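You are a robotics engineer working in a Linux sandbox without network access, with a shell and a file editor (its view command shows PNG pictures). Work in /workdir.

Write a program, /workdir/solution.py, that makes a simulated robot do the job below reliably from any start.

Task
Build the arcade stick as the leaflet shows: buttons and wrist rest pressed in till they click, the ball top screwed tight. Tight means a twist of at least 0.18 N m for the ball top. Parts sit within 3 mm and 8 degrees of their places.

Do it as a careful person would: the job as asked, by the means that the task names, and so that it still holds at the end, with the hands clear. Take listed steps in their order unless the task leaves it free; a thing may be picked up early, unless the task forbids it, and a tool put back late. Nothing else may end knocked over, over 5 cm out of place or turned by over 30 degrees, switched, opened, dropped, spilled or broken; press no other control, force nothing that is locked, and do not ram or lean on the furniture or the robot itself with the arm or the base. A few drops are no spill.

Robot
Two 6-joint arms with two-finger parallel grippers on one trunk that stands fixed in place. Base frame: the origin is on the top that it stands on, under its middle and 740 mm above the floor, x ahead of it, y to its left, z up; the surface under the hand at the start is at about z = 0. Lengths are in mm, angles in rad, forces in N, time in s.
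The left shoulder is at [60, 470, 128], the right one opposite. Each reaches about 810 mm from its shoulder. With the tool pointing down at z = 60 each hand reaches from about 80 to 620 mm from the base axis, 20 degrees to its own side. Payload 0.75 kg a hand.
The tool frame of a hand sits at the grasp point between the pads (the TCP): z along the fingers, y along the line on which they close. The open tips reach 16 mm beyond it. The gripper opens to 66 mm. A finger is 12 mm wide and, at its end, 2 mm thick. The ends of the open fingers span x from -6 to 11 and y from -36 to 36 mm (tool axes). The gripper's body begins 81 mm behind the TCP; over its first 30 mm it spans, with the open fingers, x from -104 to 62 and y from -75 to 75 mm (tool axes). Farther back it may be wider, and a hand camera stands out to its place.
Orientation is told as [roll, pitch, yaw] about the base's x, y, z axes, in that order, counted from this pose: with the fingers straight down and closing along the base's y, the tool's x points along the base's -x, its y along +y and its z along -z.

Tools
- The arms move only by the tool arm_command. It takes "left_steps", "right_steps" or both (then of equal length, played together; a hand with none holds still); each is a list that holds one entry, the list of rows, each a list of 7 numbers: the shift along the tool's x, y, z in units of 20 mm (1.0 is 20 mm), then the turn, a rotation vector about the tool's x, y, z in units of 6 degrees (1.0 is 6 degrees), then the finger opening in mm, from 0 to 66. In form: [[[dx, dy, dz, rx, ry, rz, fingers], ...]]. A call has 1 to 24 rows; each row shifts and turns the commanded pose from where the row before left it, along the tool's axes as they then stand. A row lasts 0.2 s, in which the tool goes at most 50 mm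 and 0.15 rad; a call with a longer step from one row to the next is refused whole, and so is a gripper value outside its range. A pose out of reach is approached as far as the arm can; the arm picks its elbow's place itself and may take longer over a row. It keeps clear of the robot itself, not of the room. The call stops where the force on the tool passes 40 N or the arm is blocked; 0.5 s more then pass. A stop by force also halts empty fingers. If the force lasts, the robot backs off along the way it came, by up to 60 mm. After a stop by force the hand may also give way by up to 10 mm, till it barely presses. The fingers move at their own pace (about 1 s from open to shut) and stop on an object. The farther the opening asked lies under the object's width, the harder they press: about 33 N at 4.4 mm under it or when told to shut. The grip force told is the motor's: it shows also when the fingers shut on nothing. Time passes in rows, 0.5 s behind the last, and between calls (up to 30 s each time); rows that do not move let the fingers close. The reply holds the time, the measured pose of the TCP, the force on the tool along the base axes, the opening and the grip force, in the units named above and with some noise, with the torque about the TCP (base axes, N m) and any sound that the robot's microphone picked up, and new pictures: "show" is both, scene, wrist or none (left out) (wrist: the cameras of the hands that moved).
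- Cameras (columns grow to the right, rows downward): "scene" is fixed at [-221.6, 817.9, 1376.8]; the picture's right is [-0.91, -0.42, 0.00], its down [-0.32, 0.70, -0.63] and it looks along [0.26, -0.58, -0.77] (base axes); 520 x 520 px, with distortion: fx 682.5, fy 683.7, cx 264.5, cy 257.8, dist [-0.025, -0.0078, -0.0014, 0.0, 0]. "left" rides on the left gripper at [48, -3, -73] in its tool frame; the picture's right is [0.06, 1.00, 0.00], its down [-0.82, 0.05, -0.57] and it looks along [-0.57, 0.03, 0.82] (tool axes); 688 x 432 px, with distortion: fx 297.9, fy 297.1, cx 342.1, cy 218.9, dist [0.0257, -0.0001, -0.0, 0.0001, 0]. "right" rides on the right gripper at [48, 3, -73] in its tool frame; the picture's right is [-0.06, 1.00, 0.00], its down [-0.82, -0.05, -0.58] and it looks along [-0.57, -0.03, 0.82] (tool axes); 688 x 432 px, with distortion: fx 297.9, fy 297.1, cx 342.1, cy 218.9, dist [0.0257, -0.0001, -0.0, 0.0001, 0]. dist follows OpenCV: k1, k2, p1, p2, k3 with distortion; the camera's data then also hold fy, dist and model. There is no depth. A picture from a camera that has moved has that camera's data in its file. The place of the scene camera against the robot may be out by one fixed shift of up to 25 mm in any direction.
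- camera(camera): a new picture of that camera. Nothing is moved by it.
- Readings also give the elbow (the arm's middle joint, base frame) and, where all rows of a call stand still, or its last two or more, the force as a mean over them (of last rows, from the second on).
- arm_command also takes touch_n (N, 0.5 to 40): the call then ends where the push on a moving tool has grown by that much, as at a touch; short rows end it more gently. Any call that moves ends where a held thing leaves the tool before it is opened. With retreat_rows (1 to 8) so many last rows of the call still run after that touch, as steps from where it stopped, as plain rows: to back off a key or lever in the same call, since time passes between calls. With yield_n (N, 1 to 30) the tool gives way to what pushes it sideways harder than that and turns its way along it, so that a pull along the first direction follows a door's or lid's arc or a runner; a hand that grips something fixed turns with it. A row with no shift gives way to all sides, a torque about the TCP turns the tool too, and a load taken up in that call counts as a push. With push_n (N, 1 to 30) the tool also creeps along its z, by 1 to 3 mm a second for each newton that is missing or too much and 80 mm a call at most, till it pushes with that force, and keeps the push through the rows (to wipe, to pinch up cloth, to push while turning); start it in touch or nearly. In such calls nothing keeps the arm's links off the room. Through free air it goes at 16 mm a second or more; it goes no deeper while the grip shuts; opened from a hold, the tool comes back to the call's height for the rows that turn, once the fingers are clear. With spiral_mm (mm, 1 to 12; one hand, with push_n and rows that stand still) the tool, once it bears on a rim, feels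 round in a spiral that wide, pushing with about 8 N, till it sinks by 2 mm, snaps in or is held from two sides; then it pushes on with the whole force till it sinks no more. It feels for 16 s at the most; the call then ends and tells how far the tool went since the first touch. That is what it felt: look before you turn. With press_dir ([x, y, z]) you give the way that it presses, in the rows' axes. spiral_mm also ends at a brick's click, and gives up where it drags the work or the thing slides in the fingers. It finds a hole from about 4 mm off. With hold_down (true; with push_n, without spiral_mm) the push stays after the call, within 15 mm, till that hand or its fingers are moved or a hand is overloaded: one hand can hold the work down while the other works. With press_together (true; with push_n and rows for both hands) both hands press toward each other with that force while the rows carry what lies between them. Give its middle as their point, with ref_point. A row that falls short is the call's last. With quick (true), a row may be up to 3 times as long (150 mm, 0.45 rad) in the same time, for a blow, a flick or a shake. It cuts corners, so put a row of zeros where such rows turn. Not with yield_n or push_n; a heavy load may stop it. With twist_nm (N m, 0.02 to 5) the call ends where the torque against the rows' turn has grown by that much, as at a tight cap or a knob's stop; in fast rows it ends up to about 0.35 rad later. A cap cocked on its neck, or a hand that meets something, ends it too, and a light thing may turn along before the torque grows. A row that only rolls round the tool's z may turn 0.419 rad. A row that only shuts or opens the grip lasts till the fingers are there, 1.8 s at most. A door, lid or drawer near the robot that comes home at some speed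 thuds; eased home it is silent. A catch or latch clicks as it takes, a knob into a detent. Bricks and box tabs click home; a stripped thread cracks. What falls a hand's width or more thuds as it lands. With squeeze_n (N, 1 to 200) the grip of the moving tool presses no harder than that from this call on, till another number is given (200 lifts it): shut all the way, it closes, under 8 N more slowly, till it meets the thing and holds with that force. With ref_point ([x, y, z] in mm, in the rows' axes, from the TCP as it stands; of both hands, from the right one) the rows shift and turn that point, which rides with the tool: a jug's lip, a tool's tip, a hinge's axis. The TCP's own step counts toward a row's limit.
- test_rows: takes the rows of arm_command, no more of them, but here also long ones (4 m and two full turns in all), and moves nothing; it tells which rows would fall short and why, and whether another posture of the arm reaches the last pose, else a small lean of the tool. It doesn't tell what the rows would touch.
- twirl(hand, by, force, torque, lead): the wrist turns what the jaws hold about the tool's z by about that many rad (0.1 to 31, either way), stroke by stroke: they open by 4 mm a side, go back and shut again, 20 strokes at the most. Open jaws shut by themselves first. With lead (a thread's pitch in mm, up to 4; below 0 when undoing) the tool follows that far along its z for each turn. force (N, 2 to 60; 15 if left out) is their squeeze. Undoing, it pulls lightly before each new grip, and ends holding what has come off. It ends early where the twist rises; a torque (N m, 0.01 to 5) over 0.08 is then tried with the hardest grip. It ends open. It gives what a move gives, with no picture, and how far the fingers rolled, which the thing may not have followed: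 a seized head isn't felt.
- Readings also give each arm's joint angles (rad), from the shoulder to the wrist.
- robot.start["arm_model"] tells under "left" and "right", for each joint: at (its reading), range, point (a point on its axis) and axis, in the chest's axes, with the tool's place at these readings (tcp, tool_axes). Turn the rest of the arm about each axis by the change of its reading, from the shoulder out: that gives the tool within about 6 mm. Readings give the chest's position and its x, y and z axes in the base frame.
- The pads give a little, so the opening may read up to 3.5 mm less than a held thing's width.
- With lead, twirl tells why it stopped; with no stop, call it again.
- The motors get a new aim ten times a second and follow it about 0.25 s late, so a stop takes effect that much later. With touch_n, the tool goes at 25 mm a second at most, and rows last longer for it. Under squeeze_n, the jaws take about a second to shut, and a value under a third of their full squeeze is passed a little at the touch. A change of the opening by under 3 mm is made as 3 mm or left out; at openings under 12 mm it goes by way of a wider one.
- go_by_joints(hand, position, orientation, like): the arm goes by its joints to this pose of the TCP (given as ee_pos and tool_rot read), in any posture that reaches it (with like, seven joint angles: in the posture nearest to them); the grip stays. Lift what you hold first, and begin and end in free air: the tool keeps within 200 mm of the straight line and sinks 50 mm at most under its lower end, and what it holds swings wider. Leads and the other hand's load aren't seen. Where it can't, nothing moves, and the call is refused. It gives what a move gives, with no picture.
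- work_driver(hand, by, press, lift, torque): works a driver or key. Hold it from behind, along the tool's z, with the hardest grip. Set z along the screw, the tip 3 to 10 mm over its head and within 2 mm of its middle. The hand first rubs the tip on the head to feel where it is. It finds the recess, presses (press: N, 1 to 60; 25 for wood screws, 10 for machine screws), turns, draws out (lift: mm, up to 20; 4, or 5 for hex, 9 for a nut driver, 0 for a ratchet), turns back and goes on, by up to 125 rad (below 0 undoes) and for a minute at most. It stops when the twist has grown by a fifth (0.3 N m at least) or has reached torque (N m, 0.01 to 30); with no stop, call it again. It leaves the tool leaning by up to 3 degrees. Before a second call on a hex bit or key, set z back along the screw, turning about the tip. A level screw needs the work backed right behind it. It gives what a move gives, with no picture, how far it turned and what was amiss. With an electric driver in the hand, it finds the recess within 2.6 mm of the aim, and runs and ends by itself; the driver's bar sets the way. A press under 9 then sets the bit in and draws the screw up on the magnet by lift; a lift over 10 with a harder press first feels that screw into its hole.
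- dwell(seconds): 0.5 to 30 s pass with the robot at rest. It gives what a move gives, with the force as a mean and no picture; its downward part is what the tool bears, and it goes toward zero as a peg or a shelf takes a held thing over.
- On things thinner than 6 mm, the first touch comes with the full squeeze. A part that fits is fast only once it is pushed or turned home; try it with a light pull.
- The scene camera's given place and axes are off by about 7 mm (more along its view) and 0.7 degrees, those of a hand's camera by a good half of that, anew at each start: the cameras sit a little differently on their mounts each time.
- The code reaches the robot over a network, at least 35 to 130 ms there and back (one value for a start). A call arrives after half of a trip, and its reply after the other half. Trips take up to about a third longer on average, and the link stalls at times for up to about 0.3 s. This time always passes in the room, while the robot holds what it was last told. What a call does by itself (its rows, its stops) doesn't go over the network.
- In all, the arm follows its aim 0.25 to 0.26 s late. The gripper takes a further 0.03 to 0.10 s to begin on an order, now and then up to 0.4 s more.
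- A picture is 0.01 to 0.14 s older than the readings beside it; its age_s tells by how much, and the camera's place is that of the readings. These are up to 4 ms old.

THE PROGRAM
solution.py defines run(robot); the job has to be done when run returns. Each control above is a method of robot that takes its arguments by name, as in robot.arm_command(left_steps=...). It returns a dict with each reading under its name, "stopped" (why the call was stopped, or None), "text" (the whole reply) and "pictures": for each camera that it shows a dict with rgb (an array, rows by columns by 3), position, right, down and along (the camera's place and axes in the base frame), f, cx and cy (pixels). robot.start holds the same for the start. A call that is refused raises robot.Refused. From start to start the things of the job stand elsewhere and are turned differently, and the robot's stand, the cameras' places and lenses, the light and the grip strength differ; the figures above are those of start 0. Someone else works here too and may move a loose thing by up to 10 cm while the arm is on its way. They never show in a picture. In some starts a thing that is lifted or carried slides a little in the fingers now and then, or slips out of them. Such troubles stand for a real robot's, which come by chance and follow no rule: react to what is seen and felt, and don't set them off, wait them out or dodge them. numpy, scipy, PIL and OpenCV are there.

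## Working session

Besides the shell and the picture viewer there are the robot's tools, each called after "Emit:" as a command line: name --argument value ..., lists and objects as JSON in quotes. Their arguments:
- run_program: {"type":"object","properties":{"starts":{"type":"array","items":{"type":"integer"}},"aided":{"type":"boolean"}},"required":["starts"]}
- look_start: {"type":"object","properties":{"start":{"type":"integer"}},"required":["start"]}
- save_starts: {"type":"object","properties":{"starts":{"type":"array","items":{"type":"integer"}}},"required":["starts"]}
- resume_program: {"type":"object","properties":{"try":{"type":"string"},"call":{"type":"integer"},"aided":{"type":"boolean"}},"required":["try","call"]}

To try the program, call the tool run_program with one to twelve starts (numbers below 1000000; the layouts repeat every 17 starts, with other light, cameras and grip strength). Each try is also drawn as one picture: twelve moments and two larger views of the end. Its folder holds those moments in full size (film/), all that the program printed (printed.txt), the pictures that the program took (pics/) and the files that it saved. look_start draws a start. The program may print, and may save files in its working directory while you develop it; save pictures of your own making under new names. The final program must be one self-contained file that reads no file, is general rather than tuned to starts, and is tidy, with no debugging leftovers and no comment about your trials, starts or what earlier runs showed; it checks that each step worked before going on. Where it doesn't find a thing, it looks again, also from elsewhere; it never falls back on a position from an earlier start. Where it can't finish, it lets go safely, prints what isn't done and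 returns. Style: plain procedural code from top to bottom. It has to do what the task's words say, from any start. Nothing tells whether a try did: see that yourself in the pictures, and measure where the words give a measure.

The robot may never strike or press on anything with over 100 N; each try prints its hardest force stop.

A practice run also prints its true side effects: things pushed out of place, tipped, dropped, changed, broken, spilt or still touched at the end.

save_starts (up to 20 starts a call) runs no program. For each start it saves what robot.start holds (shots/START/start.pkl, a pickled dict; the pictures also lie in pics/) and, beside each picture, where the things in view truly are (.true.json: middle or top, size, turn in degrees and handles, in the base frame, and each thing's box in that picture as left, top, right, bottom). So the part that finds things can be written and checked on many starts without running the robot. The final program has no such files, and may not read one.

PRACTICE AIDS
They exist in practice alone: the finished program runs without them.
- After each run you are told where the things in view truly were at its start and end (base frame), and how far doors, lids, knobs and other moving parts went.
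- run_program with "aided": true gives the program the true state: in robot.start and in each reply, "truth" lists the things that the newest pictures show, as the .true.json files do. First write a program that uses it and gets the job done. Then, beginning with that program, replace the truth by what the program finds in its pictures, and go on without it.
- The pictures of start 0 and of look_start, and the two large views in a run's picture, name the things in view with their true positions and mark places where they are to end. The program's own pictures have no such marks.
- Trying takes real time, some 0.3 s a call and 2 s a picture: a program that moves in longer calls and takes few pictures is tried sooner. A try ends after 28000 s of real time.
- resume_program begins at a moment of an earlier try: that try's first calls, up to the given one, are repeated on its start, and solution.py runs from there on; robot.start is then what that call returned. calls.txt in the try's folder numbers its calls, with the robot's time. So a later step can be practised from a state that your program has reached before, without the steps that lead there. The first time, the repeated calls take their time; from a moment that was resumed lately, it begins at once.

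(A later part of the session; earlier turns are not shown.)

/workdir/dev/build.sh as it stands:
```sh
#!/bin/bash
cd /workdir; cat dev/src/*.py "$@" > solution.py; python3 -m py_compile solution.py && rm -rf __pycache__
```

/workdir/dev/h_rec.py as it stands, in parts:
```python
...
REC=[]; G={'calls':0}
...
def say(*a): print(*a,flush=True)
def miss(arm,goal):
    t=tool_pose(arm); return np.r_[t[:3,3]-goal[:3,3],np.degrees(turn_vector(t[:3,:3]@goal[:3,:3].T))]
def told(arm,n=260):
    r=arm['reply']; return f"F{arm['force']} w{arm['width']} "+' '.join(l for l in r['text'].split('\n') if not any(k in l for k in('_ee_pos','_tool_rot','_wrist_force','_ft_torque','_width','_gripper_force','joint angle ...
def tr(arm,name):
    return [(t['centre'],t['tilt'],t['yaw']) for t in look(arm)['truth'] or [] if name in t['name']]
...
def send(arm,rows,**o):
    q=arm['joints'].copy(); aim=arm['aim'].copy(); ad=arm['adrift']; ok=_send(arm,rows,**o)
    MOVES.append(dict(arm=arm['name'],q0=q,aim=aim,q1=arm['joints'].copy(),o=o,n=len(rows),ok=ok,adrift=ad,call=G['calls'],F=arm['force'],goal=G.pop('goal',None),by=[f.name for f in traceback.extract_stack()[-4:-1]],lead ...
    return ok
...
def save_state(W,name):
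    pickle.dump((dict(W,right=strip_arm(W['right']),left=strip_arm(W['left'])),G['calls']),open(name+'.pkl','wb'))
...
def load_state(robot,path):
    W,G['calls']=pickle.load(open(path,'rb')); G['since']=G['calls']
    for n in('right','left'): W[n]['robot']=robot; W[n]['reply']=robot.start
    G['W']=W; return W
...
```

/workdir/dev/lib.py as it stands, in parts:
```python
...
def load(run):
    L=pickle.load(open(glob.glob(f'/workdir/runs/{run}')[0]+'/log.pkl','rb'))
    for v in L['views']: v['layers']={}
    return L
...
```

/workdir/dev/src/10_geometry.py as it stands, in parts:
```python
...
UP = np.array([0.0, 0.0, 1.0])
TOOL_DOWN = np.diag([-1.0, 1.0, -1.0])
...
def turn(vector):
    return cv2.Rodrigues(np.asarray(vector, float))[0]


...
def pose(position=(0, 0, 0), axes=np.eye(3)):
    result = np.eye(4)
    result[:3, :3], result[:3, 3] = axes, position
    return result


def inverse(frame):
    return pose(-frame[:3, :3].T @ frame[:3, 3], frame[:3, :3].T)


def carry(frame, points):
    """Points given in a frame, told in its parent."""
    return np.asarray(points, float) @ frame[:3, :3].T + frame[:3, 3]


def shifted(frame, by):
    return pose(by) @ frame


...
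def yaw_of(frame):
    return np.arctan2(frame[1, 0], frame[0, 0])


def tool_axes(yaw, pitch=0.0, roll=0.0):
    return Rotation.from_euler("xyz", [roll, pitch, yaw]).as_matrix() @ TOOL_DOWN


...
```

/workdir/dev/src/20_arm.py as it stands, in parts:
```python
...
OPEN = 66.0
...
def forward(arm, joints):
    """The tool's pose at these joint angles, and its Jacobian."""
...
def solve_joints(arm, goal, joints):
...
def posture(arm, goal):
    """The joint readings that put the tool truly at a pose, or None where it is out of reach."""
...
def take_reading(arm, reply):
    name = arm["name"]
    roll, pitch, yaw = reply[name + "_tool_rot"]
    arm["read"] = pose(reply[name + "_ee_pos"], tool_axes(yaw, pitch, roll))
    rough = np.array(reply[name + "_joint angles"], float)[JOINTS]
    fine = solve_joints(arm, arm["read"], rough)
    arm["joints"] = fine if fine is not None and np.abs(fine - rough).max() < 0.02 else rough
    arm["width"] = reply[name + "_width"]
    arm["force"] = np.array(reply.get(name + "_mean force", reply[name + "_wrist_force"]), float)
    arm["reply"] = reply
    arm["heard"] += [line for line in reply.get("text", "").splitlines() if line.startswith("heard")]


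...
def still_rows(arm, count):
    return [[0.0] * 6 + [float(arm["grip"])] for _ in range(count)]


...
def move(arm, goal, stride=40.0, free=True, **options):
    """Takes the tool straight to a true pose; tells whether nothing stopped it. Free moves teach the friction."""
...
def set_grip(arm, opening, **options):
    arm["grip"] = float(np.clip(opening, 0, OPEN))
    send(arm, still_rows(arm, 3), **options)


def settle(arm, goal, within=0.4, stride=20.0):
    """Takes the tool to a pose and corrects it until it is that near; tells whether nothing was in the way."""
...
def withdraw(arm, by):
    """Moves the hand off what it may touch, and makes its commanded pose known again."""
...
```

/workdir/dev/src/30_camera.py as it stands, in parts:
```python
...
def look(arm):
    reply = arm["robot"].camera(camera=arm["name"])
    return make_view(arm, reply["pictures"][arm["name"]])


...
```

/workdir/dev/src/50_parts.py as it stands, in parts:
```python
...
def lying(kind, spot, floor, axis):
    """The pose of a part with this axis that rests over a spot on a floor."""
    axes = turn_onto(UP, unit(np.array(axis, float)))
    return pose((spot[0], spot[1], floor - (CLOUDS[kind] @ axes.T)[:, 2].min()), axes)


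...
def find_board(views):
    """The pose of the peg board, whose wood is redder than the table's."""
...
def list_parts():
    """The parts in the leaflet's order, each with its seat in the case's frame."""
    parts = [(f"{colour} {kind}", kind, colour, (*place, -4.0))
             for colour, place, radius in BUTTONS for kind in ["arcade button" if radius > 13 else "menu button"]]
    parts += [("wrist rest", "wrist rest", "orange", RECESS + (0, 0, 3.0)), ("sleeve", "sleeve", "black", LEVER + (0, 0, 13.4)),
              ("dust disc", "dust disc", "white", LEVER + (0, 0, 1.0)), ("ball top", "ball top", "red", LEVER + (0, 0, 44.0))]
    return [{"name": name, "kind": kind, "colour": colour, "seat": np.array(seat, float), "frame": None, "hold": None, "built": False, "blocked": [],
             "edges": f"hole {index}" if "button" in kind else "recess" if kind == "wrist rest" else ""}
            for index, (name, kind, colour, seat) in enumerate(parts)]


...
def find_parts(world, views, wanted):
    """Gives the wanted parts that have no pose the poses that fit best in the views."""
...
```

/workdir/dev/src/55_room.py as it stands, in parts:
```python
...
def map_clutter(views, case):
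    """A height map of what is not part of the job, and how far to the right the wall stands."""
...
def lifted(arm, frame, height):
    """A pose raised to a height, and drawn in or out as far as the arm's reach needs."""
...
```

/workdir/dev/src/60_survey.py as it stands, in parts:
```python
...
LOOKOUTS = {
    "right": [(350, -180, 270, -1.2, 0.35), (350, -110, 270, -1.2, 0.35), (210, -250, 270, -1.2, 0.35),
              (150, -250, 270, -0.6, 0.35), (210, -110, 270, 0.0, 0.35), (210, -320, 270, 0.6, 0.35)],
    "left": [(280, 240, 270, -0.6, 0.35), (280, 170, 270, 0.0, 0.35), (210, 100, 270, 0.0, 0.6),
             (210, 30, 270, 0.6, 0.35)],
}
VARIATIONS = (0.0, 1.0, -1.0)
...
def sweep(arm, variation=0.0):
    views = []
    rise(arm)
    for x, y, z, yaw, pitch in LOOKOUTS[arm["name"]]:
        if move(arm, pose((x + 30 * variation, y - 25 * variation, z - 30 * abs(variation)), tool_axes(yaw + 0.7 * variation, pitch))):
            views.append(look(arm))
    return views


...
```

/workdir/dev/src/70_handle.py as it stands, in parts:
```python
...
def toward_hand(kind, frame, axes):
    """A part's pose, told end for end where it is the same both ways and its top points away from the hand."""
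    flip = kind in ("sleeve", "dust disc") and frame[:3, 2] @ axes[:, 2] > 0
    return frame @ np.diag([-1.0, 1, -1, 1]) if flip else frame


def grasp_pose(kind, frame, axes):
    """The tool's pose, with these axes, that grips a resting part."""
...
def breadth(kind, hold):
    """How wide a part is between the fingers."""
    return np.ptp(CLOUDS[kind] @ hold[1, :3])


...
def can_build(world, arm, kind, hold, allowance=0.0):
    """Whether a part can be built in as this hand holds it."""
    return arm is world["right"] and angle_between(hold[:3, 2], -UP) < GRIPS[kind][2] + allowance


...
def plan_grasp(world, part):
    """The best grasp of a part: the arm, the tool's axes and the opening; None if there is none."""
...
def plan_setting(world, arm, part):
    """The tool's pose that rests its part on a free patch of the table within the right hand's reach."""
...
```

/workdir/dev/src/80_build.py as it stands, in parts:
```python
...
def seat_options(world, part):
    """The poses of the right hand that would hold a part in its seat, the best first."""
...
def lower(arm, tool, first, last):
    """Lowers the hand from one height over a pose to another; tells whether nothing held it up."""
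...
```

```bash
cd /workdir && cat runs/021_start3/printed.txt | cut -c1-220 | head -50
```

```text
== 11 ball top call 565 t0 [ 432.6 -195.6   14.8]z[0.0, 0.0, 1.0]
 565/v-1 plan_grasp right [0. 0. 0.] 53.87
 568/v0 find_hole 0.00 None
 568/v0 look_closely [ 432.9 -195.4   16.5]z[0.0, 0.0, 1.0]
 573/v0 pick True w32.8 [-0.5  0.   7. ]z[0.01, 0.0, -1.0]
 577/v1 measure_hold [0.3 0.2 6.5]z[0.01, 0.0, -1.0]
 577/v1 find_hole 0.00 None
 579/v2 find_hole 1.471643 [ 0.4  0.7 -0.5]
 581/v3 find_hole 1.4208641 [ 0.4  0.7 -0.5]
 584/v4 find_hole 1.4403741 [ 0.4  0.7 -0.5]
 585/v4 inspect_ball True [0.3 0.2 6.5]z[-0.0, 0.0, -1.0]
 587/v5 measure_hold [0.3 0.2 6.7]z[-0.0, 0.0, -1.0]
 587/v5 see_case [ 0.4 -0.1  1.4] [-0.4  0.7  0.1]
saved at 594
sgn 1.0
above 602 [ 0.8  0.4 14. ] q6 -2.001 lag -0.001 F [ 0.2  0.6 -2.4] T [0.01, -0.03, -0.04] w 32.8 [([318.0, -70.0, 107.0], 1, 56.0)] [([310.0, -150.0, 44.0], -90.0)]
 606/v6 lower False [ 0.7 -0.6  6.2  0.1 -0.  -0.1] F[ 0.8 -0.6 13.3]
lowered 607 [ 0.7 -0.6  6.2] q6 -2.000 lag -0.002 F [ 0.8 -0.6 13.3] T [-0.46, 0.19, -0.01] w 32.8 [([318.0, -72.0, 99.0], 0, 56.0)] [([310.0, -150.0, 44.0], -90.0)]
turn0 True 609 [-0.9 -1.1  5.7] q6 -0.012 lag 0.009 F [-2.6 -4.6 12.6] T [-0.16, 0.11, 0.06] w 32.8 [([318.0, -72.0, 99.0], 0, -58.0)] [([310.0, -150.0, 44.0], -90.0)]
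turn0 True 611 [-0.9  0.4  5.4] q6 1.992 lag 0.005 F [-5.2 -5.6 11.7] T [-0.29, 0.19, 0.07] w 32.8 [([318.0, -72.0, 98.0], 0, -172.0)] [([310.0, -150.0, 44.0], -90.0)]
turn1 True 621 [-0.6 -0.8 -1. ] q6 -0.007 lag 0.009 F [ 0.1 -0.8  9.3] T [-0.12, 0.13, 0.05] w 31.6 [([318.0, -72.0, 98.0], 0, 74.0)] [([310.0, -150.0, 44.0], -90.0)]
turn1 True 623 [-0.7  0.  -1.4] q6 1.991 lag 0.010 F [-3.7 -4.8  3.8] T [-0.15, 0.1, 0.06] w 31.4 [([318.0, -72.0, 98.0], 0, -40.0)] [([310.0, -150.0, 44.0], -90.0)]
turn2 True 636 [-0.3 -0.4 -2. ] q6 -0.014 lag 0.012 F [-0.9 -0.9  8.8] T [-0.11, 0.03, 0.03] w 31.4 [([318.0, -72.0, 97.0], 0, -153.0)] [([310.0, -150.0, 44.0], -90.0)]
turn2 True 638 [-0.4 -0.3 -2.6] q6 1.990 lag 0.007 F [-1.2 -2.5 11. ] T [-0.21, 0.23, 0.06] w 31.4 [([318.0, -72.0, 97.0], 0, 92.0)] [([310.0, -150.0, 44.0], -90.0)]
turn3 True 651 [-0.6 -0.8 -7. ] q6 -0.006 lag 0.013 F [-3.5 -4.   1.3] T [-0.05, -0.09, 0.03] w 30.0 [([318.0, -72.0, 97.0], 0, -22.0)] [([310.0, -150.0, 44.0], -90.0)]
turn3 True 653 [-0.5  0.1 -7.6] q6 1.994 lag 0.012 F [-4.4 -6.2  1.8] T [-0.04, -0.06, 0.02] w 30.0 [([318.0, -72.0, 96.0], 0, -137.0)] [([310.0, -150.0, 44.0], -90.0)]
turn4 True 662 [-0.8 -0.9 -7.3] q6 -0.004 lag 0.011 F [-4.2 -6.6  5.8] T [0.06, -0.04, 0.05] w 30.2 [([318.0, -72.0, 96.0], 0, 110.0)] [([310.0, -150.0, 44.0], -90.0)]
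turn4 True 664 [-0.9  0.7 -7.8] q6 1.992 lag 0.016 F [-4.3 -5.3  7.8] T [-0.08, 0.01, 0.04] w 30.2 [([318.0, -72.0, 96.0], 0, -4.0)] [([310.0, -150.0, 44.0], -90.0)]
turn5 True 675 [ -1.   -0.9 -10.9] q6 -0.010 lag 0.018 F [-2.1 -4.5  6.8] T [-0.11, 0.1, 0.06] w 29.4 [([318.0, -72.0, 96.0], 0, -115.0)] [([310.0, -150.0, 44.0], -90.0)]
turn5 True 677 [ -0.9   0.4 -11.4] q6 1.993 lag 0.015 F [-3.5 -3.   6.7] T [-0.07, 0.03, 0.03] w 29.4 [([318.0, -72.0, 95.0], 0, 130.0)] [([310.0, -150.0, 44.0], -90.0)]
turn6 True 690 [ -0.8  -0.8 -12. ] q6 -0.008 lag 0.015 F [-1.9 -5.2 11.4] T [-0.12, -0.02, 0.07] w 29.4 [([318.0, -72.0, 95.0], 0, 19.0)] [([310.0, -150.0, 44.0], -90.0)]
turn6 True 692 [ -0.6   0.3 -12.4] q6 1.986 lag 0.020 F [4.7 6.2 1.8] T [-0.29, 0.2, 0.05] w 29.4 [([318.0, -72.0, 95.0], 0, -95.0)] [([310.0, -150.0, 44.0], -90.0)]
turn7 True 701 [ -0.9  -0.5 -13.4] q6 -0.012 lag 0.018 F [-2.6 -4.3  3.4] T [-0.03, -0.07, 0.03] w 29.4 [([318.0, -72.0, 94.0], 0, 151.0)] [([310.0, -150.0, 44.0], -90.0)]
turn7 True 703 [ -0.9   0.2 -14.1] q6 1.987 lag 0.018 F [ 1.5  2.7 -0.3] T [-0.24, 0.2, 0.04] w 29.4 [([318.0, -72.0, 94.0], 0, 37.0)] [([310.0, -150.0, 44.0], -90.0)]
turn8 True 716 [ -1.3  -0.8 -13.7] q6 -0.010 lag 0.019 F [-5.3 -8.3  6.4] T [0.05, -0.04, 0.01] w 29.7 [([318.0, -72.0, 94.0], 0, -76.0)] [([310.0, -150.0, 44.0], -90.0)]
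turn8 True 718 [ -1.1   0.5 -14.5] q6 1.991 lag 0.018 F [-5.3 -7.4  8.1] T [0.03, -0.09, 0.02] w 29.7 [([318.0, -72.0, 93.0], 0, 169.0)] [([310.0, -150.0, 44.0], -90.0)]
end 726 1076.7 136
Traceback (most recent call last):
  File "solution.py", line 1887, in run
    try: (globals().get('experiment') or _run)(robot)
         ~~~~~~~~~~~~~~~~~~~~~~~~~~~~~~~~~~~~~^^^^^^^
  File "solution.py", line 1917, in experiment
    build_in(W,W['parts'][11])
    ~~~~~~~~^^^^^^^^^^^^^^^^^^
  File "solution.py", line 1879, in build_in
    say(f"== {i} {p['name']} call {G['calls']} t{G.get('t',0):.0f} {brief(p['frame'])}"); _build_in(W,p)
```

```bash
cd /workdir && cat > dev/h_y.py <<'EOF'
def roll(arm,by,sink=0.0,lead=0,per=0.4,**o):
    n=int(np.ceil(abs(by)/per))
    rows=still_rows(arm,lead)+[[0,0,sink/20/n,0,0,np.degrees(by)/6/n,arm['grip']]]*n+still_rows(arm,1)
    arm['aim']=solve_joints(arm,forward(arm,arm['aim'])[0]@pose(sink*UP),arm['aim']); arm['aim'][5]+=by
    return send(arm,rows,**o)
def experiment(robot):
    G['limit']=300
    W=load_state(robot,'/workdir/runs/021_start3/state_ball.pkl'); tool=shifted(W['tool'],-UP); arm=W['right']; entry=9
    def rep(s):
        t=tr(arm,'ball'); c=[(t['centre'],t['yaw']) for t in REC[-1]['truth'] if 'case' in t['name']]
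        say(s,G['calls'],miss(arm,tool)[:3],'q6 %.3f lag %.3f'%(arm['joints'][5],arm['aim'][5]-arm['joints'][5]),'F',arm['force'],'T',arm['reply']['right_ft_torque'],'w',arm['width'],t,c)
    def at(q6,h):
        q=posture(arm,tool); return shifted(tool@pose(axes=turn(UP*(q6-q[5]))),h*UP)
    settle(arm,at(-2.4,entry+4),0.3); rep('above')
    lower(arm,at(-2.4,0),entry+1.5,5.5); rep('lowered')
    for k in range(12):
        ok=roll(arm,4.8,0.76,twist_nm=0.1); rep(f'turn{k} {ok}')
        if not ok: say(told(arm,600)); break
        set_grip(arm,arm['width']+12); roll(arm,-4.8); set_grip(arm,0)
    say(arm['reply']['text'])
    if arm['joints'][5]>1.0:
        set_grip(arm,arm['width']+12); roll(arm,-3); set_grip(arm,0); rep('regrip')
    W['tool']=tool; save_state(W,'state_tight'); say('saved at',G['calls'])
    for k in range(16):
        roll(arm,0.05 if k<10 else 0.1,per=0.03); rep('more')
    set_grip(arm,OPEN); withdraw(arm,50*UP)
EOF
dev/build.sh dev/h_rec.py dev/h_y.py
```

```text
(no output)
```

Emit:
resume_program --try "021_start3" --call 594 --aided true

```text
start 3: the program ran to its end; ended at 973 s after 88 calls; force stops 0; side effects: none; picture: runs/022_start3/film.png
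truly, at the start (base frame, mm): arcade stick case middle [310.0, -150.0, 44.0], turned -90.0 degrees; lever sleeve middle [488.0, -171.0, 13.0], turned 124.0 degrees; dust disc middle [312.0, -372.0, 28.0], turned -110.0 degrees; arcade button middle [448.0, 20.0, 12.0], turned -73.0 degrees; arcade button middle [154.0, -133.0, 12.0], turned -10.0 degrees; arcade button middle [160.0, -19.0, 12.0], turned -60.0 degrees; arcade button middle [346.0, 39.0, 12.0], turned -177.0 degrees; arcade button middle [295.0, 115.0, 12.0], turned 42.0 degrees; arcade button middle [377.0, 109.0, 12.0], turned 118.0 degrees; menu button middle [439.0, -54.0, 12.0], turned 1.0 degrees; menu button middle [146.0, 138.0, 12.0], turned -163.0 degrees; wrist rest middle [459.0, -252.0, 8.0], turned -95.0 degrees; ball top middle [433.0, -196.0, 17.0], turned -111.0 degrees; solid state drive middle [325.0, 232.0, 54.0], turned -90.0 degrees; solid state drive middle [325.0, 275.0, 54.0], turned -90.0 degrees; peg holder middle [312.0, -372.0, 17.0], turned -110.0 degrees
truly, at the end (base frame, mm): arcade stick case middle [309.0, -150.0, 44.0], turned -90.0 degrees; lever sleeve middle [317.0, -72.0, 63.0], turned 78.0 degrees; dust disc middle [316.0, -72.0, 51.0], turned -78.0 degrees; arcade button middle [302.0, -199.0, 46.0], turned -62.0 degrees; arcade button middle [302.0, -236.0, 46.0], turned 82.0 degrees; arcade button middle [340.0, -241.0, 46.0], turned 11.0 degrees; arcade button middle [287.0, -164.0, 46.0], turned 19.0 degrees; arcade button middle [325.0, -170.0, 46.0], turned 89.0 degrees; arcade button middle [340.0, -204.0, 46.0], turned 144.0 degrees; menu button middle [376.0, -105.0, 46.0], turned 79.0 degrees; menu button middle [376.0, -142.0, 46.0],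 turned -146.0 degrees; wrist rest middle [243.0, -150.0, 54.0], turned -90.0 degrees; ball top middle [317.0, -72.0, 93.0], turned 24.0 degrees; memory bar middle [285.0, 405.0, 31.0], turned -90.0 degrees; memory bar middle [285.0, 365.0, 31.0], turned -90.0 degrees; thumb nut middle [277.0, 318.0, 29.0], turned -90.0 degrees
26] w 30.5 [([317.0, -72.0, 93.0], 0, 65.0)] [([309.0, -150.0, 44.0], -90.0)]
more 651 [-1.4 -0.7 -8.5] q6 -0.743 lag 0.069 F [-1.  -0.4  1. ] T [0.02, -0.02, 0.32] w 30.5 [([317.0, -72.0, 93.0], 0, 62.0)] [([309.0, -150.0, 44.0], -90.0)]
more 653 [-1.4 -0.7 -8.5] q6 -0.702 lag 0.077 F [1.1 0.4 0.5] T [-0.05, 0.0, 0.35] w 30.5 [([317.0, -72.0, 93.0], 0, 59.0)] [([309.0, -150.0, 44.0], -90.0)]
more 655 [-1.4 -0.7 -8.6] q6 -0.651 lag 0.076 F [-1.2  0.   0.6] T [-0.06, 0.06, 0.4] w 30.5 [([317.0, -72.0, 93.0], 0, 57.0)] [([309.0, -150.0, 44.0], -90.0)]
more 657 [-1.5 -0.7 -8.6] q6 -0.611 lag 0.086 F [ 0.6 -0.2  1.8] T [-0.07, 0.06, 0.45] w 30.5 [([317.0, -72.0, 93.0], 0, 55.0)] [([309.0, -150.0, 44.0], -90.0)]
more 659 [-1.5 -0.5 -8.6] q6 -0.553 lag 0.078 F [ 0.7 -0.6 -0.1] T [-0.09, 0.12, 0.39] w 30.5 [([317.0, -72.0, 93.0], 0, 52.0)] [([309.0, -150.0, 44.0], -90.0)]
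more 661 [-1.4 -0.5 -8.6] q6 -0.512 lag 0.087 F [-1.  -1.2 -0.1] T [0.08, -0.17, 0.48] w 30.5 [([317.0, -72.0, 93.0], 0, 50.0)] [([309.0, -150.0, 44.0], -90.0)]
more 663 [-1.5 -0.5 -8.7] q6 -0.469 lag 0.094 F [ 0.9 -1.1  0.6] T [0.04, -0.11, 0.53] w 30.5 [([317.0, -72.0, 93.0], 0, 48.0)] [([309.0, -150.0, 44.0], -90.0)]
more 665 [-1.5 -0.5 -8.6] q6 -0.424 lag 0.099 F [-0.1 -1.1 -0.3] T [0.1, -0.1, 0.57] w 30.5 [([317.0, -72.0, 93.0], 0, 46.0)] [([309.0, -150.0, 44.0], -90.0)]
more 667 [-1.5 -0.4 -8.8] q6 -0.379 lag 0.104 F [ 1.1 -0.5  0.3] T [-0.05, 0.05, 0.6] w 30.2 [([317.0, -72.0, 93.0], 0, 43.0)] [([309.0, -150.0, 44.0], -90.0)]
more 669 [-1.5 -0.4 -8.8] q6 -0.288 lag 0.113 F [-1.  -1.2  0.5] T [0.06, -0.1, 0.66] w 30.2 [([317.0, -72.0, 93.0], 0, 39.0)] [([309.0, -150.0, 44.0], -90.0)]
more 671 [-1.5 -0.3 -8.9] q6 -0.196 lag 0.121 F [-0.1 -2.1 -0.1] T [0.05, -0.09, 0.71] w 30.2 [([317.0, -72.0, 93.0], 0, 35.0)] [([309.0, -150.0, 44.0], -90.0)]
more 673 [-1.5 -0.3 -8.9] q6 -0.107 lag 0.132 F [ 2.  -0.1 -0.7] T [-0.03, 0.05, 0.79] w 30.2 [([317.0, -72.0, 93.0], 0, 31.0)] [([309.0, -150.0, 44.0], -90.0)]
more 675 [-1.4 -0.3 -8.9] q6 -0.013 lag 0.138 F [ 2.9  1.1 -0.1] T [-0.06, 0.03, 0.93] w 30.5 [([317.0, -72.0, 93.0], 0, 26.0)] [([309.0, -150.0, 44.0], -90.0)]
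more 677 [-1.5 -0.3 -9.1] q6 0.097 lag 0.128 F [ 2.6  1.5 -0.3] T [-0.01, 0.05, 0.81] w 30.5 [([317.0, -72.0, 93.0], 0, 25.0)] [([309.0, -150.0, 44.0], -90.0)]
more 679 [-1.4 -0.2 -9.1] q6 0.220 lag 0.105 F [ 1.1 -0.3 -0.1] T [-0.03, -0.06, 0.67] w 30.2 [([317.0, -72.0, 93.0], 0, 24.0)] [([309.0, -150.0, 44.0], -90.0)]
end 682 972.6 79
```

```bash
cd /workdir && cat runs/022_start3/printed.txt | cut -c1-260 | head -70
```

```text
above 602 [-0.1  0.2 12.6] q6 -2.400 lag -0.000 F [-2.8 -3.4 -0.7] T [0.06, -0.04, 0.02] w 32.8 [([317.0, -71.0, 104.0], 1, 79.0)] [([310.0, -150.0, 44.0], -90.0)]
 605/v0 lower False [ 0.4 -0.1  7.3 -0.1  0.1 -0.1] F[ 0.2 -1.1 10.6]
lowered 606 [ 0.4 -0.1  7.3] q6 -2.398 lag -0.001 F [ 0.2 -1.1 10.6] T [0.05, 0.13, 0.01] w 32.8 [([318.0, -72.0, 99.0], 0, 79.0)] [([310.0, -150.0, 44.0], -90.0)]
turn0 True 608 [-0.4  0.5  6.2] q6 2.395 lag 0.005 F [ 0.2 -1.2  5.7] T [-0.11, 0.35, 0.04] w 32.8 [([318.0, -72.0, 98.0], 0, 164.0)] [([310.0, -150.0, 44.0], -90.0)]
turn1 True 613 [-0.2 -1.3  1.2] q6 2.396 lag 0.004 F [ 0.4 -2.   5.1] T [-0.14, 0.22, 0.09] w 32.8 [([318.0, -72.0, 97.0], 0, -109.0)] [([310.0, -150.0, 44.0], -90.0)]
turn2 True 618 [-0.1 -1.5 -1.4] q6 2.399 lag 0.001 F [ 1.5 -0.1  1.1] T [0.0, 0.15, 0.03] w 31.4 [([318.0, -72.0, 97.0], 0, -23.0)] [([310.0, -150.0, 44.0], -90.0)]
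turn3 True 623 [-0.6 -1.2 -3.3] q6 2.398 lag 0.002 F [ 1.3 -0.9 -0.2] T [-0.07, 0.17, 0.0] w 31.1 [([318.0, -72.0, 96.0], 0, 64.0)] [([310.0, -150.0, 44.0], -90.0)]
turn4 True 628 [-0.6 -1.  -4.6] q6 2.400 lag 0.000 F [-0.1 -1.9 -0.5] T [0.05, 0.08, 0.02] w 31.1 [([318.0, -72.0, 95.0], 0, 153.0)] [([310.0, -150.0, 44.0], -90.0)]
turn5 True 633 [-0.7 -0.8 -5.8] q6 2.394 lag 0.006 F [2.8 0.5 3. ] T [-0.23, 0.28, 0.01] w 30.8 [([318.0, -72.0, 94.0], 0, -118.0)] [([310.0, -150.0, 44.0], -90.0)]
turn6 True 638 [-1.4 -1.8 -7.3] q6 2.396 lag 0.004 F [-0.3 -1.6  1.7] T [-0.07, 0.15, 0.05] w 31.1 [([317.0, -72.0, 94.0], 0, -31.0)] [([309.0, -150.0, 44.0], -90.0)]
   ! 642 arm_command stopped in row 13 (right hand): the torque grew by the amount asked; the commanded pose is now the measured one
turn7 False 643 [-1.5 -0.5 -8.7] q6 2.225 lag 0.000 F [0.5 1.  1.4] T [-0.09, -0.03, -0.24] w 31.1 [([317.0, -72.0, 93.0], 0, 65.0)] [([309.0, -150.0, 44.0], -90.0)]
F[0.5 1.  1.4] w31.1 stopped in row 13 (right hand): the torque grew by the amount asked; the commanded pose is now the measured one
time_s: 939.3
left_ee_pos: [276.7, 399.5, 263.2]
left_tool_rot: [-0.017, -0.014, -0.042]
left_wrist_force: [-0.3, -0.2, 0.6]
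left_ft_torque: [0.02, 0.01, -0.01]
left_width: 66.1
left_gripper_force: 0.0
left_joint angles: [0.302, -0.438, 0.0, 1.881, 0.014, 1.681, 0.26]
left_elbow: [-10.0, 492.1, 425.0]
right_ee_pos: [315.7, -76.1, 95.8]
right_tool_rot: [-0.059, 0.049, -1.284]
right_wrist_force: [0.5, 1.0, 1.4]
right_ft_torque: [-0.09, -0.03, -0.24]
right_width: 31.1
right_gripper_force: 33.3
right_joint angles: [0.963, 0.445, 0.0, 1.389, 0.077, 1.323, 2.225]
right_elbow: [164.1, -320.0, 373.2]
right joints allow a turn about the tool's z of: [0.873, -5.236]
chest position: [0.2, -0.0, 127.9]
chest axes: [[1.0, 0.0, 0.0], [0.0, 1.0, 0.0], [0.0, 0.0, 1.0]]
stopped in row 13 (right hand): the torque grew by the amount asked; the commanded pose is now the measured one
regrip 647 [-1.3 -0.7 -8.5] q6 -0.803 lag 0.028 F [0.8 0.7 2. ] T [-0.09, 0.02, 0.03] w 30.5 [([317.0, -72.0, 93.0], 0, 65.0)] [([309.0, -150.0, 44.0], -90.0)]
saved at 647
more 649 [-1.4 -0.7 -8.5] q6 -0.793 lag 0.068 F [-0.9 -2.8  0. ] T [0.08, -0.13, 0.26] w 30.5 [([317.0, -72.0, 93.0], 0, 65.0)] [([309.0, -150.0, 44.0], -90.0)]
more 651 [-1.4 -0.7 -8.5] q6 -0.743 lag 0.069 F [-1.  -0.4  1. ] T [0.02, -0.02, 0.32] w 30.5 [([317.0, -72.0, 93.0], 0, 62.0)] [([309.0, -150.0, 44.0], -90.0)]
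more 653 [-1.4 -0.7 -8.5] q6 -0.702 lag 0.077 F [1.1 0.4 0.5] T [-0.05, 0.0, 0.35] w 30.5 [([317.0, -72.0, 93.0], 0, 59.0)] [([309.0, -150.0, 44.0], -90.0)]
more 655 [-1.4 -0.7 -8.6] q6 -0.651 lag 0.076 F [-1.2  0.   0.6] T [-0.06, 0.06, 0.4] w 30.5 [([317.0, -72.0, 93.0], 0, 57.0)] [([309.0, -150.0, 44.0], -90.0)]
more 657 [-1.5 -0.7 -8.6] q6 -0.611 lag 0.086 F [ 0.6 -0.2  1.8] T [-0.07, 0.06, 0.45] w 30.5 [([317.0, -72.0, 93.0], 0, 55.0)] [([309.0, -150.0, 44.0], -90.0)]
more 659 [-1.5 -0.5 -8.6] q6 -0.553 lag 0.078 F [ 0.7 -0.6 -0.1] T [-0.09, 0.12, 0.39] w 30.5 [([317.0, -72.0, 93.0], 0, 52.0)] [([309.0, -150.0, 44.0], -90.0)]
more 661 [-1.4 -0.5 -8.6] q6 -0.512 lag 0.087 F [-1.  -1.2 -0.1] T [0.08, -0.17, 0.48] w 30.5 [([317.0, -72.0, 93.0], 0, 50.0)] [([309.0, -150.0, 44.0], -90.0)]
more 663 [-1.5 -0.5 -8.7] q6 -0.469 lag 0.094 F [ 0.9 -1.1  0.6] T [0.04, -0.11, 0.53] w 30.5 [([317.0, -72.0, 93.0], 0, 48.0)] [([309.0, -150.0, 44.0], -90.0)]
more 665 [-1.5 -0.5 -8.6] q6 -0.424 lag 0.099 F [-0.1 -1.1 -0.3] T [0.1, -0.1, 0.57] w 30.5 [([317.0, -72.0, 93.0], 0, 46.0)] [([309.0, -150.0, 44.0], -90.0)]
more 667 [-1.5 -0.4 -8.8] q6 -0.379 lag 0.104 F [ 1.1 -0.5  0.3] T [-0.05, 0.05, 0.6] w 30.2 [([317.0, -72.0, 93.0], 0, 43.0)] [([309.0, -150.0, 44.0], -90.0)]
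more 669 [-1.5 -0.4 -8.8] q6 -0.288 lag 0.113 F [-1.  -1.2  0.5] T [0.06, -0.1, 0.66] w 30.2 [([317.0, -72.0, 93.0], 0, 39.0)] [([309.0, -150.0, 44.0], -90.0)]
more 671 [-1.5 -0.3 -8.9] q6 -0.196 lag 0.121 F [-0.1 -2.1 -0.1] T [0.05, -0.09, 0.71] w 30.2 [([317.0, -72.0, 93.0], 0, 35.0)] [([309.0, -150.0, 44.0], -90.0)]
more 673 [-1.5 -0.3 -8.9] q6 -0.107 lag 0.132 F [ 2.  -0.1 -0.7] T [-0.03, 0.05, 0.79] w 30.2 [([317.0, -72.0, 93.0], 0, 31.0)] [([309.0, -150.0, 44.0], -90.0)]
more 675 [-1.4 -0.3 -8.9] q6 -0.013 lag 0.138 F [ 2.9  1.1 -0.1] T [-0.06, 0.03, 0.93] w 30.5 [([317.0, -72.0, 93.0], 0, 26.0)] [([309.0, -150.0, 44.0], -90.0)]
more 677 [-1.5 -0.3 -9.1] q6 0.097 lag 0.128 F [ 2.6  1.5 -0.3] T [-0.01, 0.05, 0.81] w 30.5 [([317.0, -72.0, 93.0], 0, 25.0)] [([309.0, -150.0, 44.0], -90.0)]
more 679 [-1.4 -0.2 -9.1] q6 0.220 lag 0.105 F [ 1.1 -0.3 -0.1] T [-0.03, -0.06, 0.67] w 30.2 [([317.0, -72.0, 93.0], 0, 24.0)] [([309.0, -150.0, 44.0], -90.0)]
end 682 972.6 79
```

```bash
cd /workdir
python3 - <<'EOF'
import re
p='dev/src/60_survey.py'; s=open(p).read()
s=s.replace("""        if move(arm, pose((x + 30 * variation, y - 25 * variation, z - 30 * abs(variation)), tool_axes(yaw + 0.7 * variation, pitch))):
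            views.append(look(arm))
""","""        place = (x + 30 * variation, y - 25 * variation, z - 30 * abs(variation))
        goal = lifted(arm, pose(place, tool_axes(yaw + 0.7 * variation, pitch)), 0.0)
        if goal is not None and move(arm, goal):
            views.append(look(arm))
""")
open(p,'w').write(s)
p='dev/src/20_arm.py'; s=open(p).read()
s=s.replace("""    arm["reply"] = reply
""","""    arm["twist"] = -arm["read"][:3, 2] @ reply[name + "_ft_torque"]
    arm["reply"] = reply
""")
open(p,'w').write(s)
p='dev/src/50_parts.py'; s=open(p).read()
s=s.replace("RECESS + (0, 0, 3.0)","RECESS + (0, 0, 4.0)").replace("LEVER + (0, 0, 44.0)","LEVER + (0, 0, 43.0)")
open(p,'w').write(s)
EOF
cat > dev/t7.py <<'EOF'
exec(open('/workdir/dev/lib.py').read())
for r in sys.argv[1:]:
    L=load(r); V=L['views']; parts=list_parts()
    cl,wall=map_clutter(V,L['case'])
    W={'case':L['case'],'parts':parts,'rest':parts[8],'clutter':cl,'board':find_board(V),**L['arms']}
    for n in('right','left'): W[n]['lens']=[v for v in V if v['arm']['name']==n][0]['picture']; W[n]['elbow limit']=505 if n=='right' else 540
    if r==sys.argv[1]:
        for n in('right','left'):
          for var in VARIATIONS:
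            o=[]
            for x,y,z,yaw,pitch in LOOKOUTS[n]:
                g=pose((x + 30 * var, y - 25 * var, z - 30 * abs(var)),tool_axes(yaw+0.7*var,pitch)); h=lifted(W[n],g,0); o.append(None if h is None else (h-g)[:2,3].round().tolist())
            print(n,var,o)
    W['right']['elbow limit']=wall-90
    find_parts(W,V,parts); o=[]
    if r=='012_start8': parts[9]['frame']=lying('sleeve',carry(L['case'],(143.8,-54.7,0)),0,(0.1,-1,0))
    for p in parts:
        if p['frame'] is None: o.append('MISSING'); continue
        t=time.time(); g=plan_grasp(W,p)
        if g is None: o.append('NONE')
        else:
            e=Rotation.from_matrix(g[1]@TOOL_DOWN).as_euler('xyz'); tool=grasp_pose(p['kind'],p['frame'],g[1]); p['hold']=inverse(tool)@toward_hand(p['kind'],p['frame'],g[1])
            s=f"{g[0]['name'][0]}{e[1]:.2f}/{g[2]-breadth(p['kind'],p['hold']):.0f}"
            if can_build(W,g[0],p['kind'],p['hold']):
                W['right']['width']=30; s+=f"s{len(seat_options(W,p))}"
            else:
                g[0]['joints']=posture(g[0],tool); g[0]['width']=30; q=plan_setting(W,g[0],p); s+=f"->{None if q is None else q[:2,3].round()}"
            o.append(s)
        p['built']=True;p['frame']=None;p['hold']=None
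    print(r,wall,W['case'][:2,3],np.degrees(yaw_of(W['case'])).round(),' '.join(o),flush=True)
EOF
(python3 dev/t7.py 012_start1 012_start2 012_start3 012_start5 012_start7 012_start8 > /tmp/a.txt &  python3 dev/t7.py 012_start9 012_start12 012_start13 012_start14 011_start0 011_start4 > /tmp/b.txt; wait); cat /tmp/a.txt; tail -n +7 /tmp/b.txt
```

```text
right 0.0 [[0.0, 0.0], [0.0, 0.0], [12.0, 11.0], [15.0, 19.0], [0.0, 0.0], [0.0, 0.0]]
right 1.0 [[0.0, 0.0], [0.0, 0.0], [0.0, 0.0], [0.0, 0.0], [0.0, 0.0], [0.0, 0.0]]
right -1.0 [[0.0, 0.0], [0.0, 0.0], None, [29.0, 66.0], [0.0, 0.0], [0.0, 0.0]]
left 0.0 [[0.0, 0.0], [0.0, 0.0], [0.0, 0.0], [0.0, 0.0]]
left 1.0 [[0.0, 0.0], [0.0, 0.0], [0.0, 0.0], [0.0, 0.0]]
left -1.0 [[0.0, 0.0], [0.0, 0.0], [-46.0, 93.0], [0.0, 0.0]]
012_start1 603.0 [ 272.4 -158.2] -89.0 r-0.30/20s22 l0.00/20->[141. -48.] l0.15/20->[142. -48.] r-0.30/20s16 r-0.45/20s15 r0.00/20s23 r0.00/20s19 r0.00/20s22 r0.00/20s2 r0.00/20s22 r0.00/20s22 r0.00/20s22
012_start2 606.0 [ 324.2 -165.5] -92.0 r-0.30/20s22 r-0.30/20s22 r0.00/20s22 r0.15/20s18 r0.00/20s17 r0.45/20s17 r0.00/20s13 r-0.30/20s12 r0.00/14s2 r0.00/20s22 r0.00/20s22 r0.00/20s22
012_start3 600.0 [ 310.3 -150.7] -90.0 r0.00/20s23 r-0.30/20s22 r-0.30/20s22 r-0.45/20s16 r0.00/20s22 r-0.15/20s22 r-0.30/20s5 r0.00/20s16 r0.00/20s2 r0.00/20s22 r0.00/20s22 r0.00/20s22
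012_start5 597.0 [ 206.5 -190.1] -169.0 r-0.45/20s20 r0.00/20s22 l0.15/20->[142.  -2.] r-0.30/20s8 l0.00/20->[138.  21.] r0.00/20s22 r-0.30/20s7 r0.00/20s17 r0.00/9s2 r0.00/20s22 r0.00/20s22 r0.00/20s22
012_start7 600.0 [ 310.5 -147.1] -89.0 r-0.15/20s22 l0.00/20->[141.  24.] r0.00/20s22 l0.00/20->[141.  24.] r0.00/20s18 r-0.15/20s22 r-0.45/20s5 r0.00/20s23 r0.00/20s2 r0.00/20s22 r0.00/20s22 r0.00/20s22
012_start8 606.0 [ 290.  -160.1] 4.0 r-0.30/20s22 r-0.30/20s22 r0.15/20s22 r0.00/20s14 r0.00/20s18 r0.00/20s22 r-0.30/20s4 l-0.45/20->[209.  25.] r0.00/9s2 r-0.30/20->[210.  27.] r0.00/20s22 r0.00/20s22
012_start9 600.0 [ 289.9 -143.9] 85.0 r-0.45/20s21 l0.00/20->[165.  22.] r-0.45/20s22 r0.00/20s16 r-0.15/20s16 r0.00/20s22 r0.00/20s17 r0.30/20s12 r0.00/20s2 r0.00/20s22 r0.15/20s22 r0.00/20s22
012_start12 600.0 [ 217.6 -134.5] -109.0 r-0.30/20s22 r-0.30/20s22 l-0.30/20->[138.  24.] l0.00/20->[139.  21.] r-0.30/20s15 r-0.15/20s22 r-0.15/20s18 r-0.45/20s9 r0.00/20s1 r0.00/20s22 r0.15/20s22 r0.00/20s22
012_start13 600.0 [ 322.5 -160.5] -91.0 r-0.30/20s22 l0.00/20->[136. -51.] l0.00/20->[137. -51.] r-0.30/20s16 r0.00/20s16 r-0.30/20s17 r0.00/20s14 r0.00/20s17 r0.00/9s2 r0.15/20s22 r0.00/20s22 r0.00/20s22
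012_start14 657.0 [ 305.3 -220.5] -93.0 r0.00/20s23 r-0.30/20s22 r0.00/20s22 l-0.60/20->[162.  27.] r-0.15/20s20 r0.00/20s22 r0.00/20s19 r0.00/20s15 r0.00/20s2 r0.00/20s22 r0.00/20s22 r0.00/20s22
011_start0 651.0 [ 155.9 -207.5] -175.0 r-0.15/20s22 r-0.15/20s22 l0.00/20->[308. -27.] r-0.30/20s12 r0.00/20s21 r0.45/20s16 r0.00/20s21 r0.30/20s12 r0.00/20s2 r0.00/20s22 r0.00/20s22 r0.00/20s22
011_start4 702.0 [ 315.8 -266.5] -92.0 r0.45/20s23 r0.00/20s23 r-0.15/20s22 r0.00/20s20 r-0.45/20s16 r-0.15/20s22 r0.00/20s19 r0.00/20s21 r0.00/14s2 r0.00/20s23 r0.00/20s23 r0.00/20s23
```

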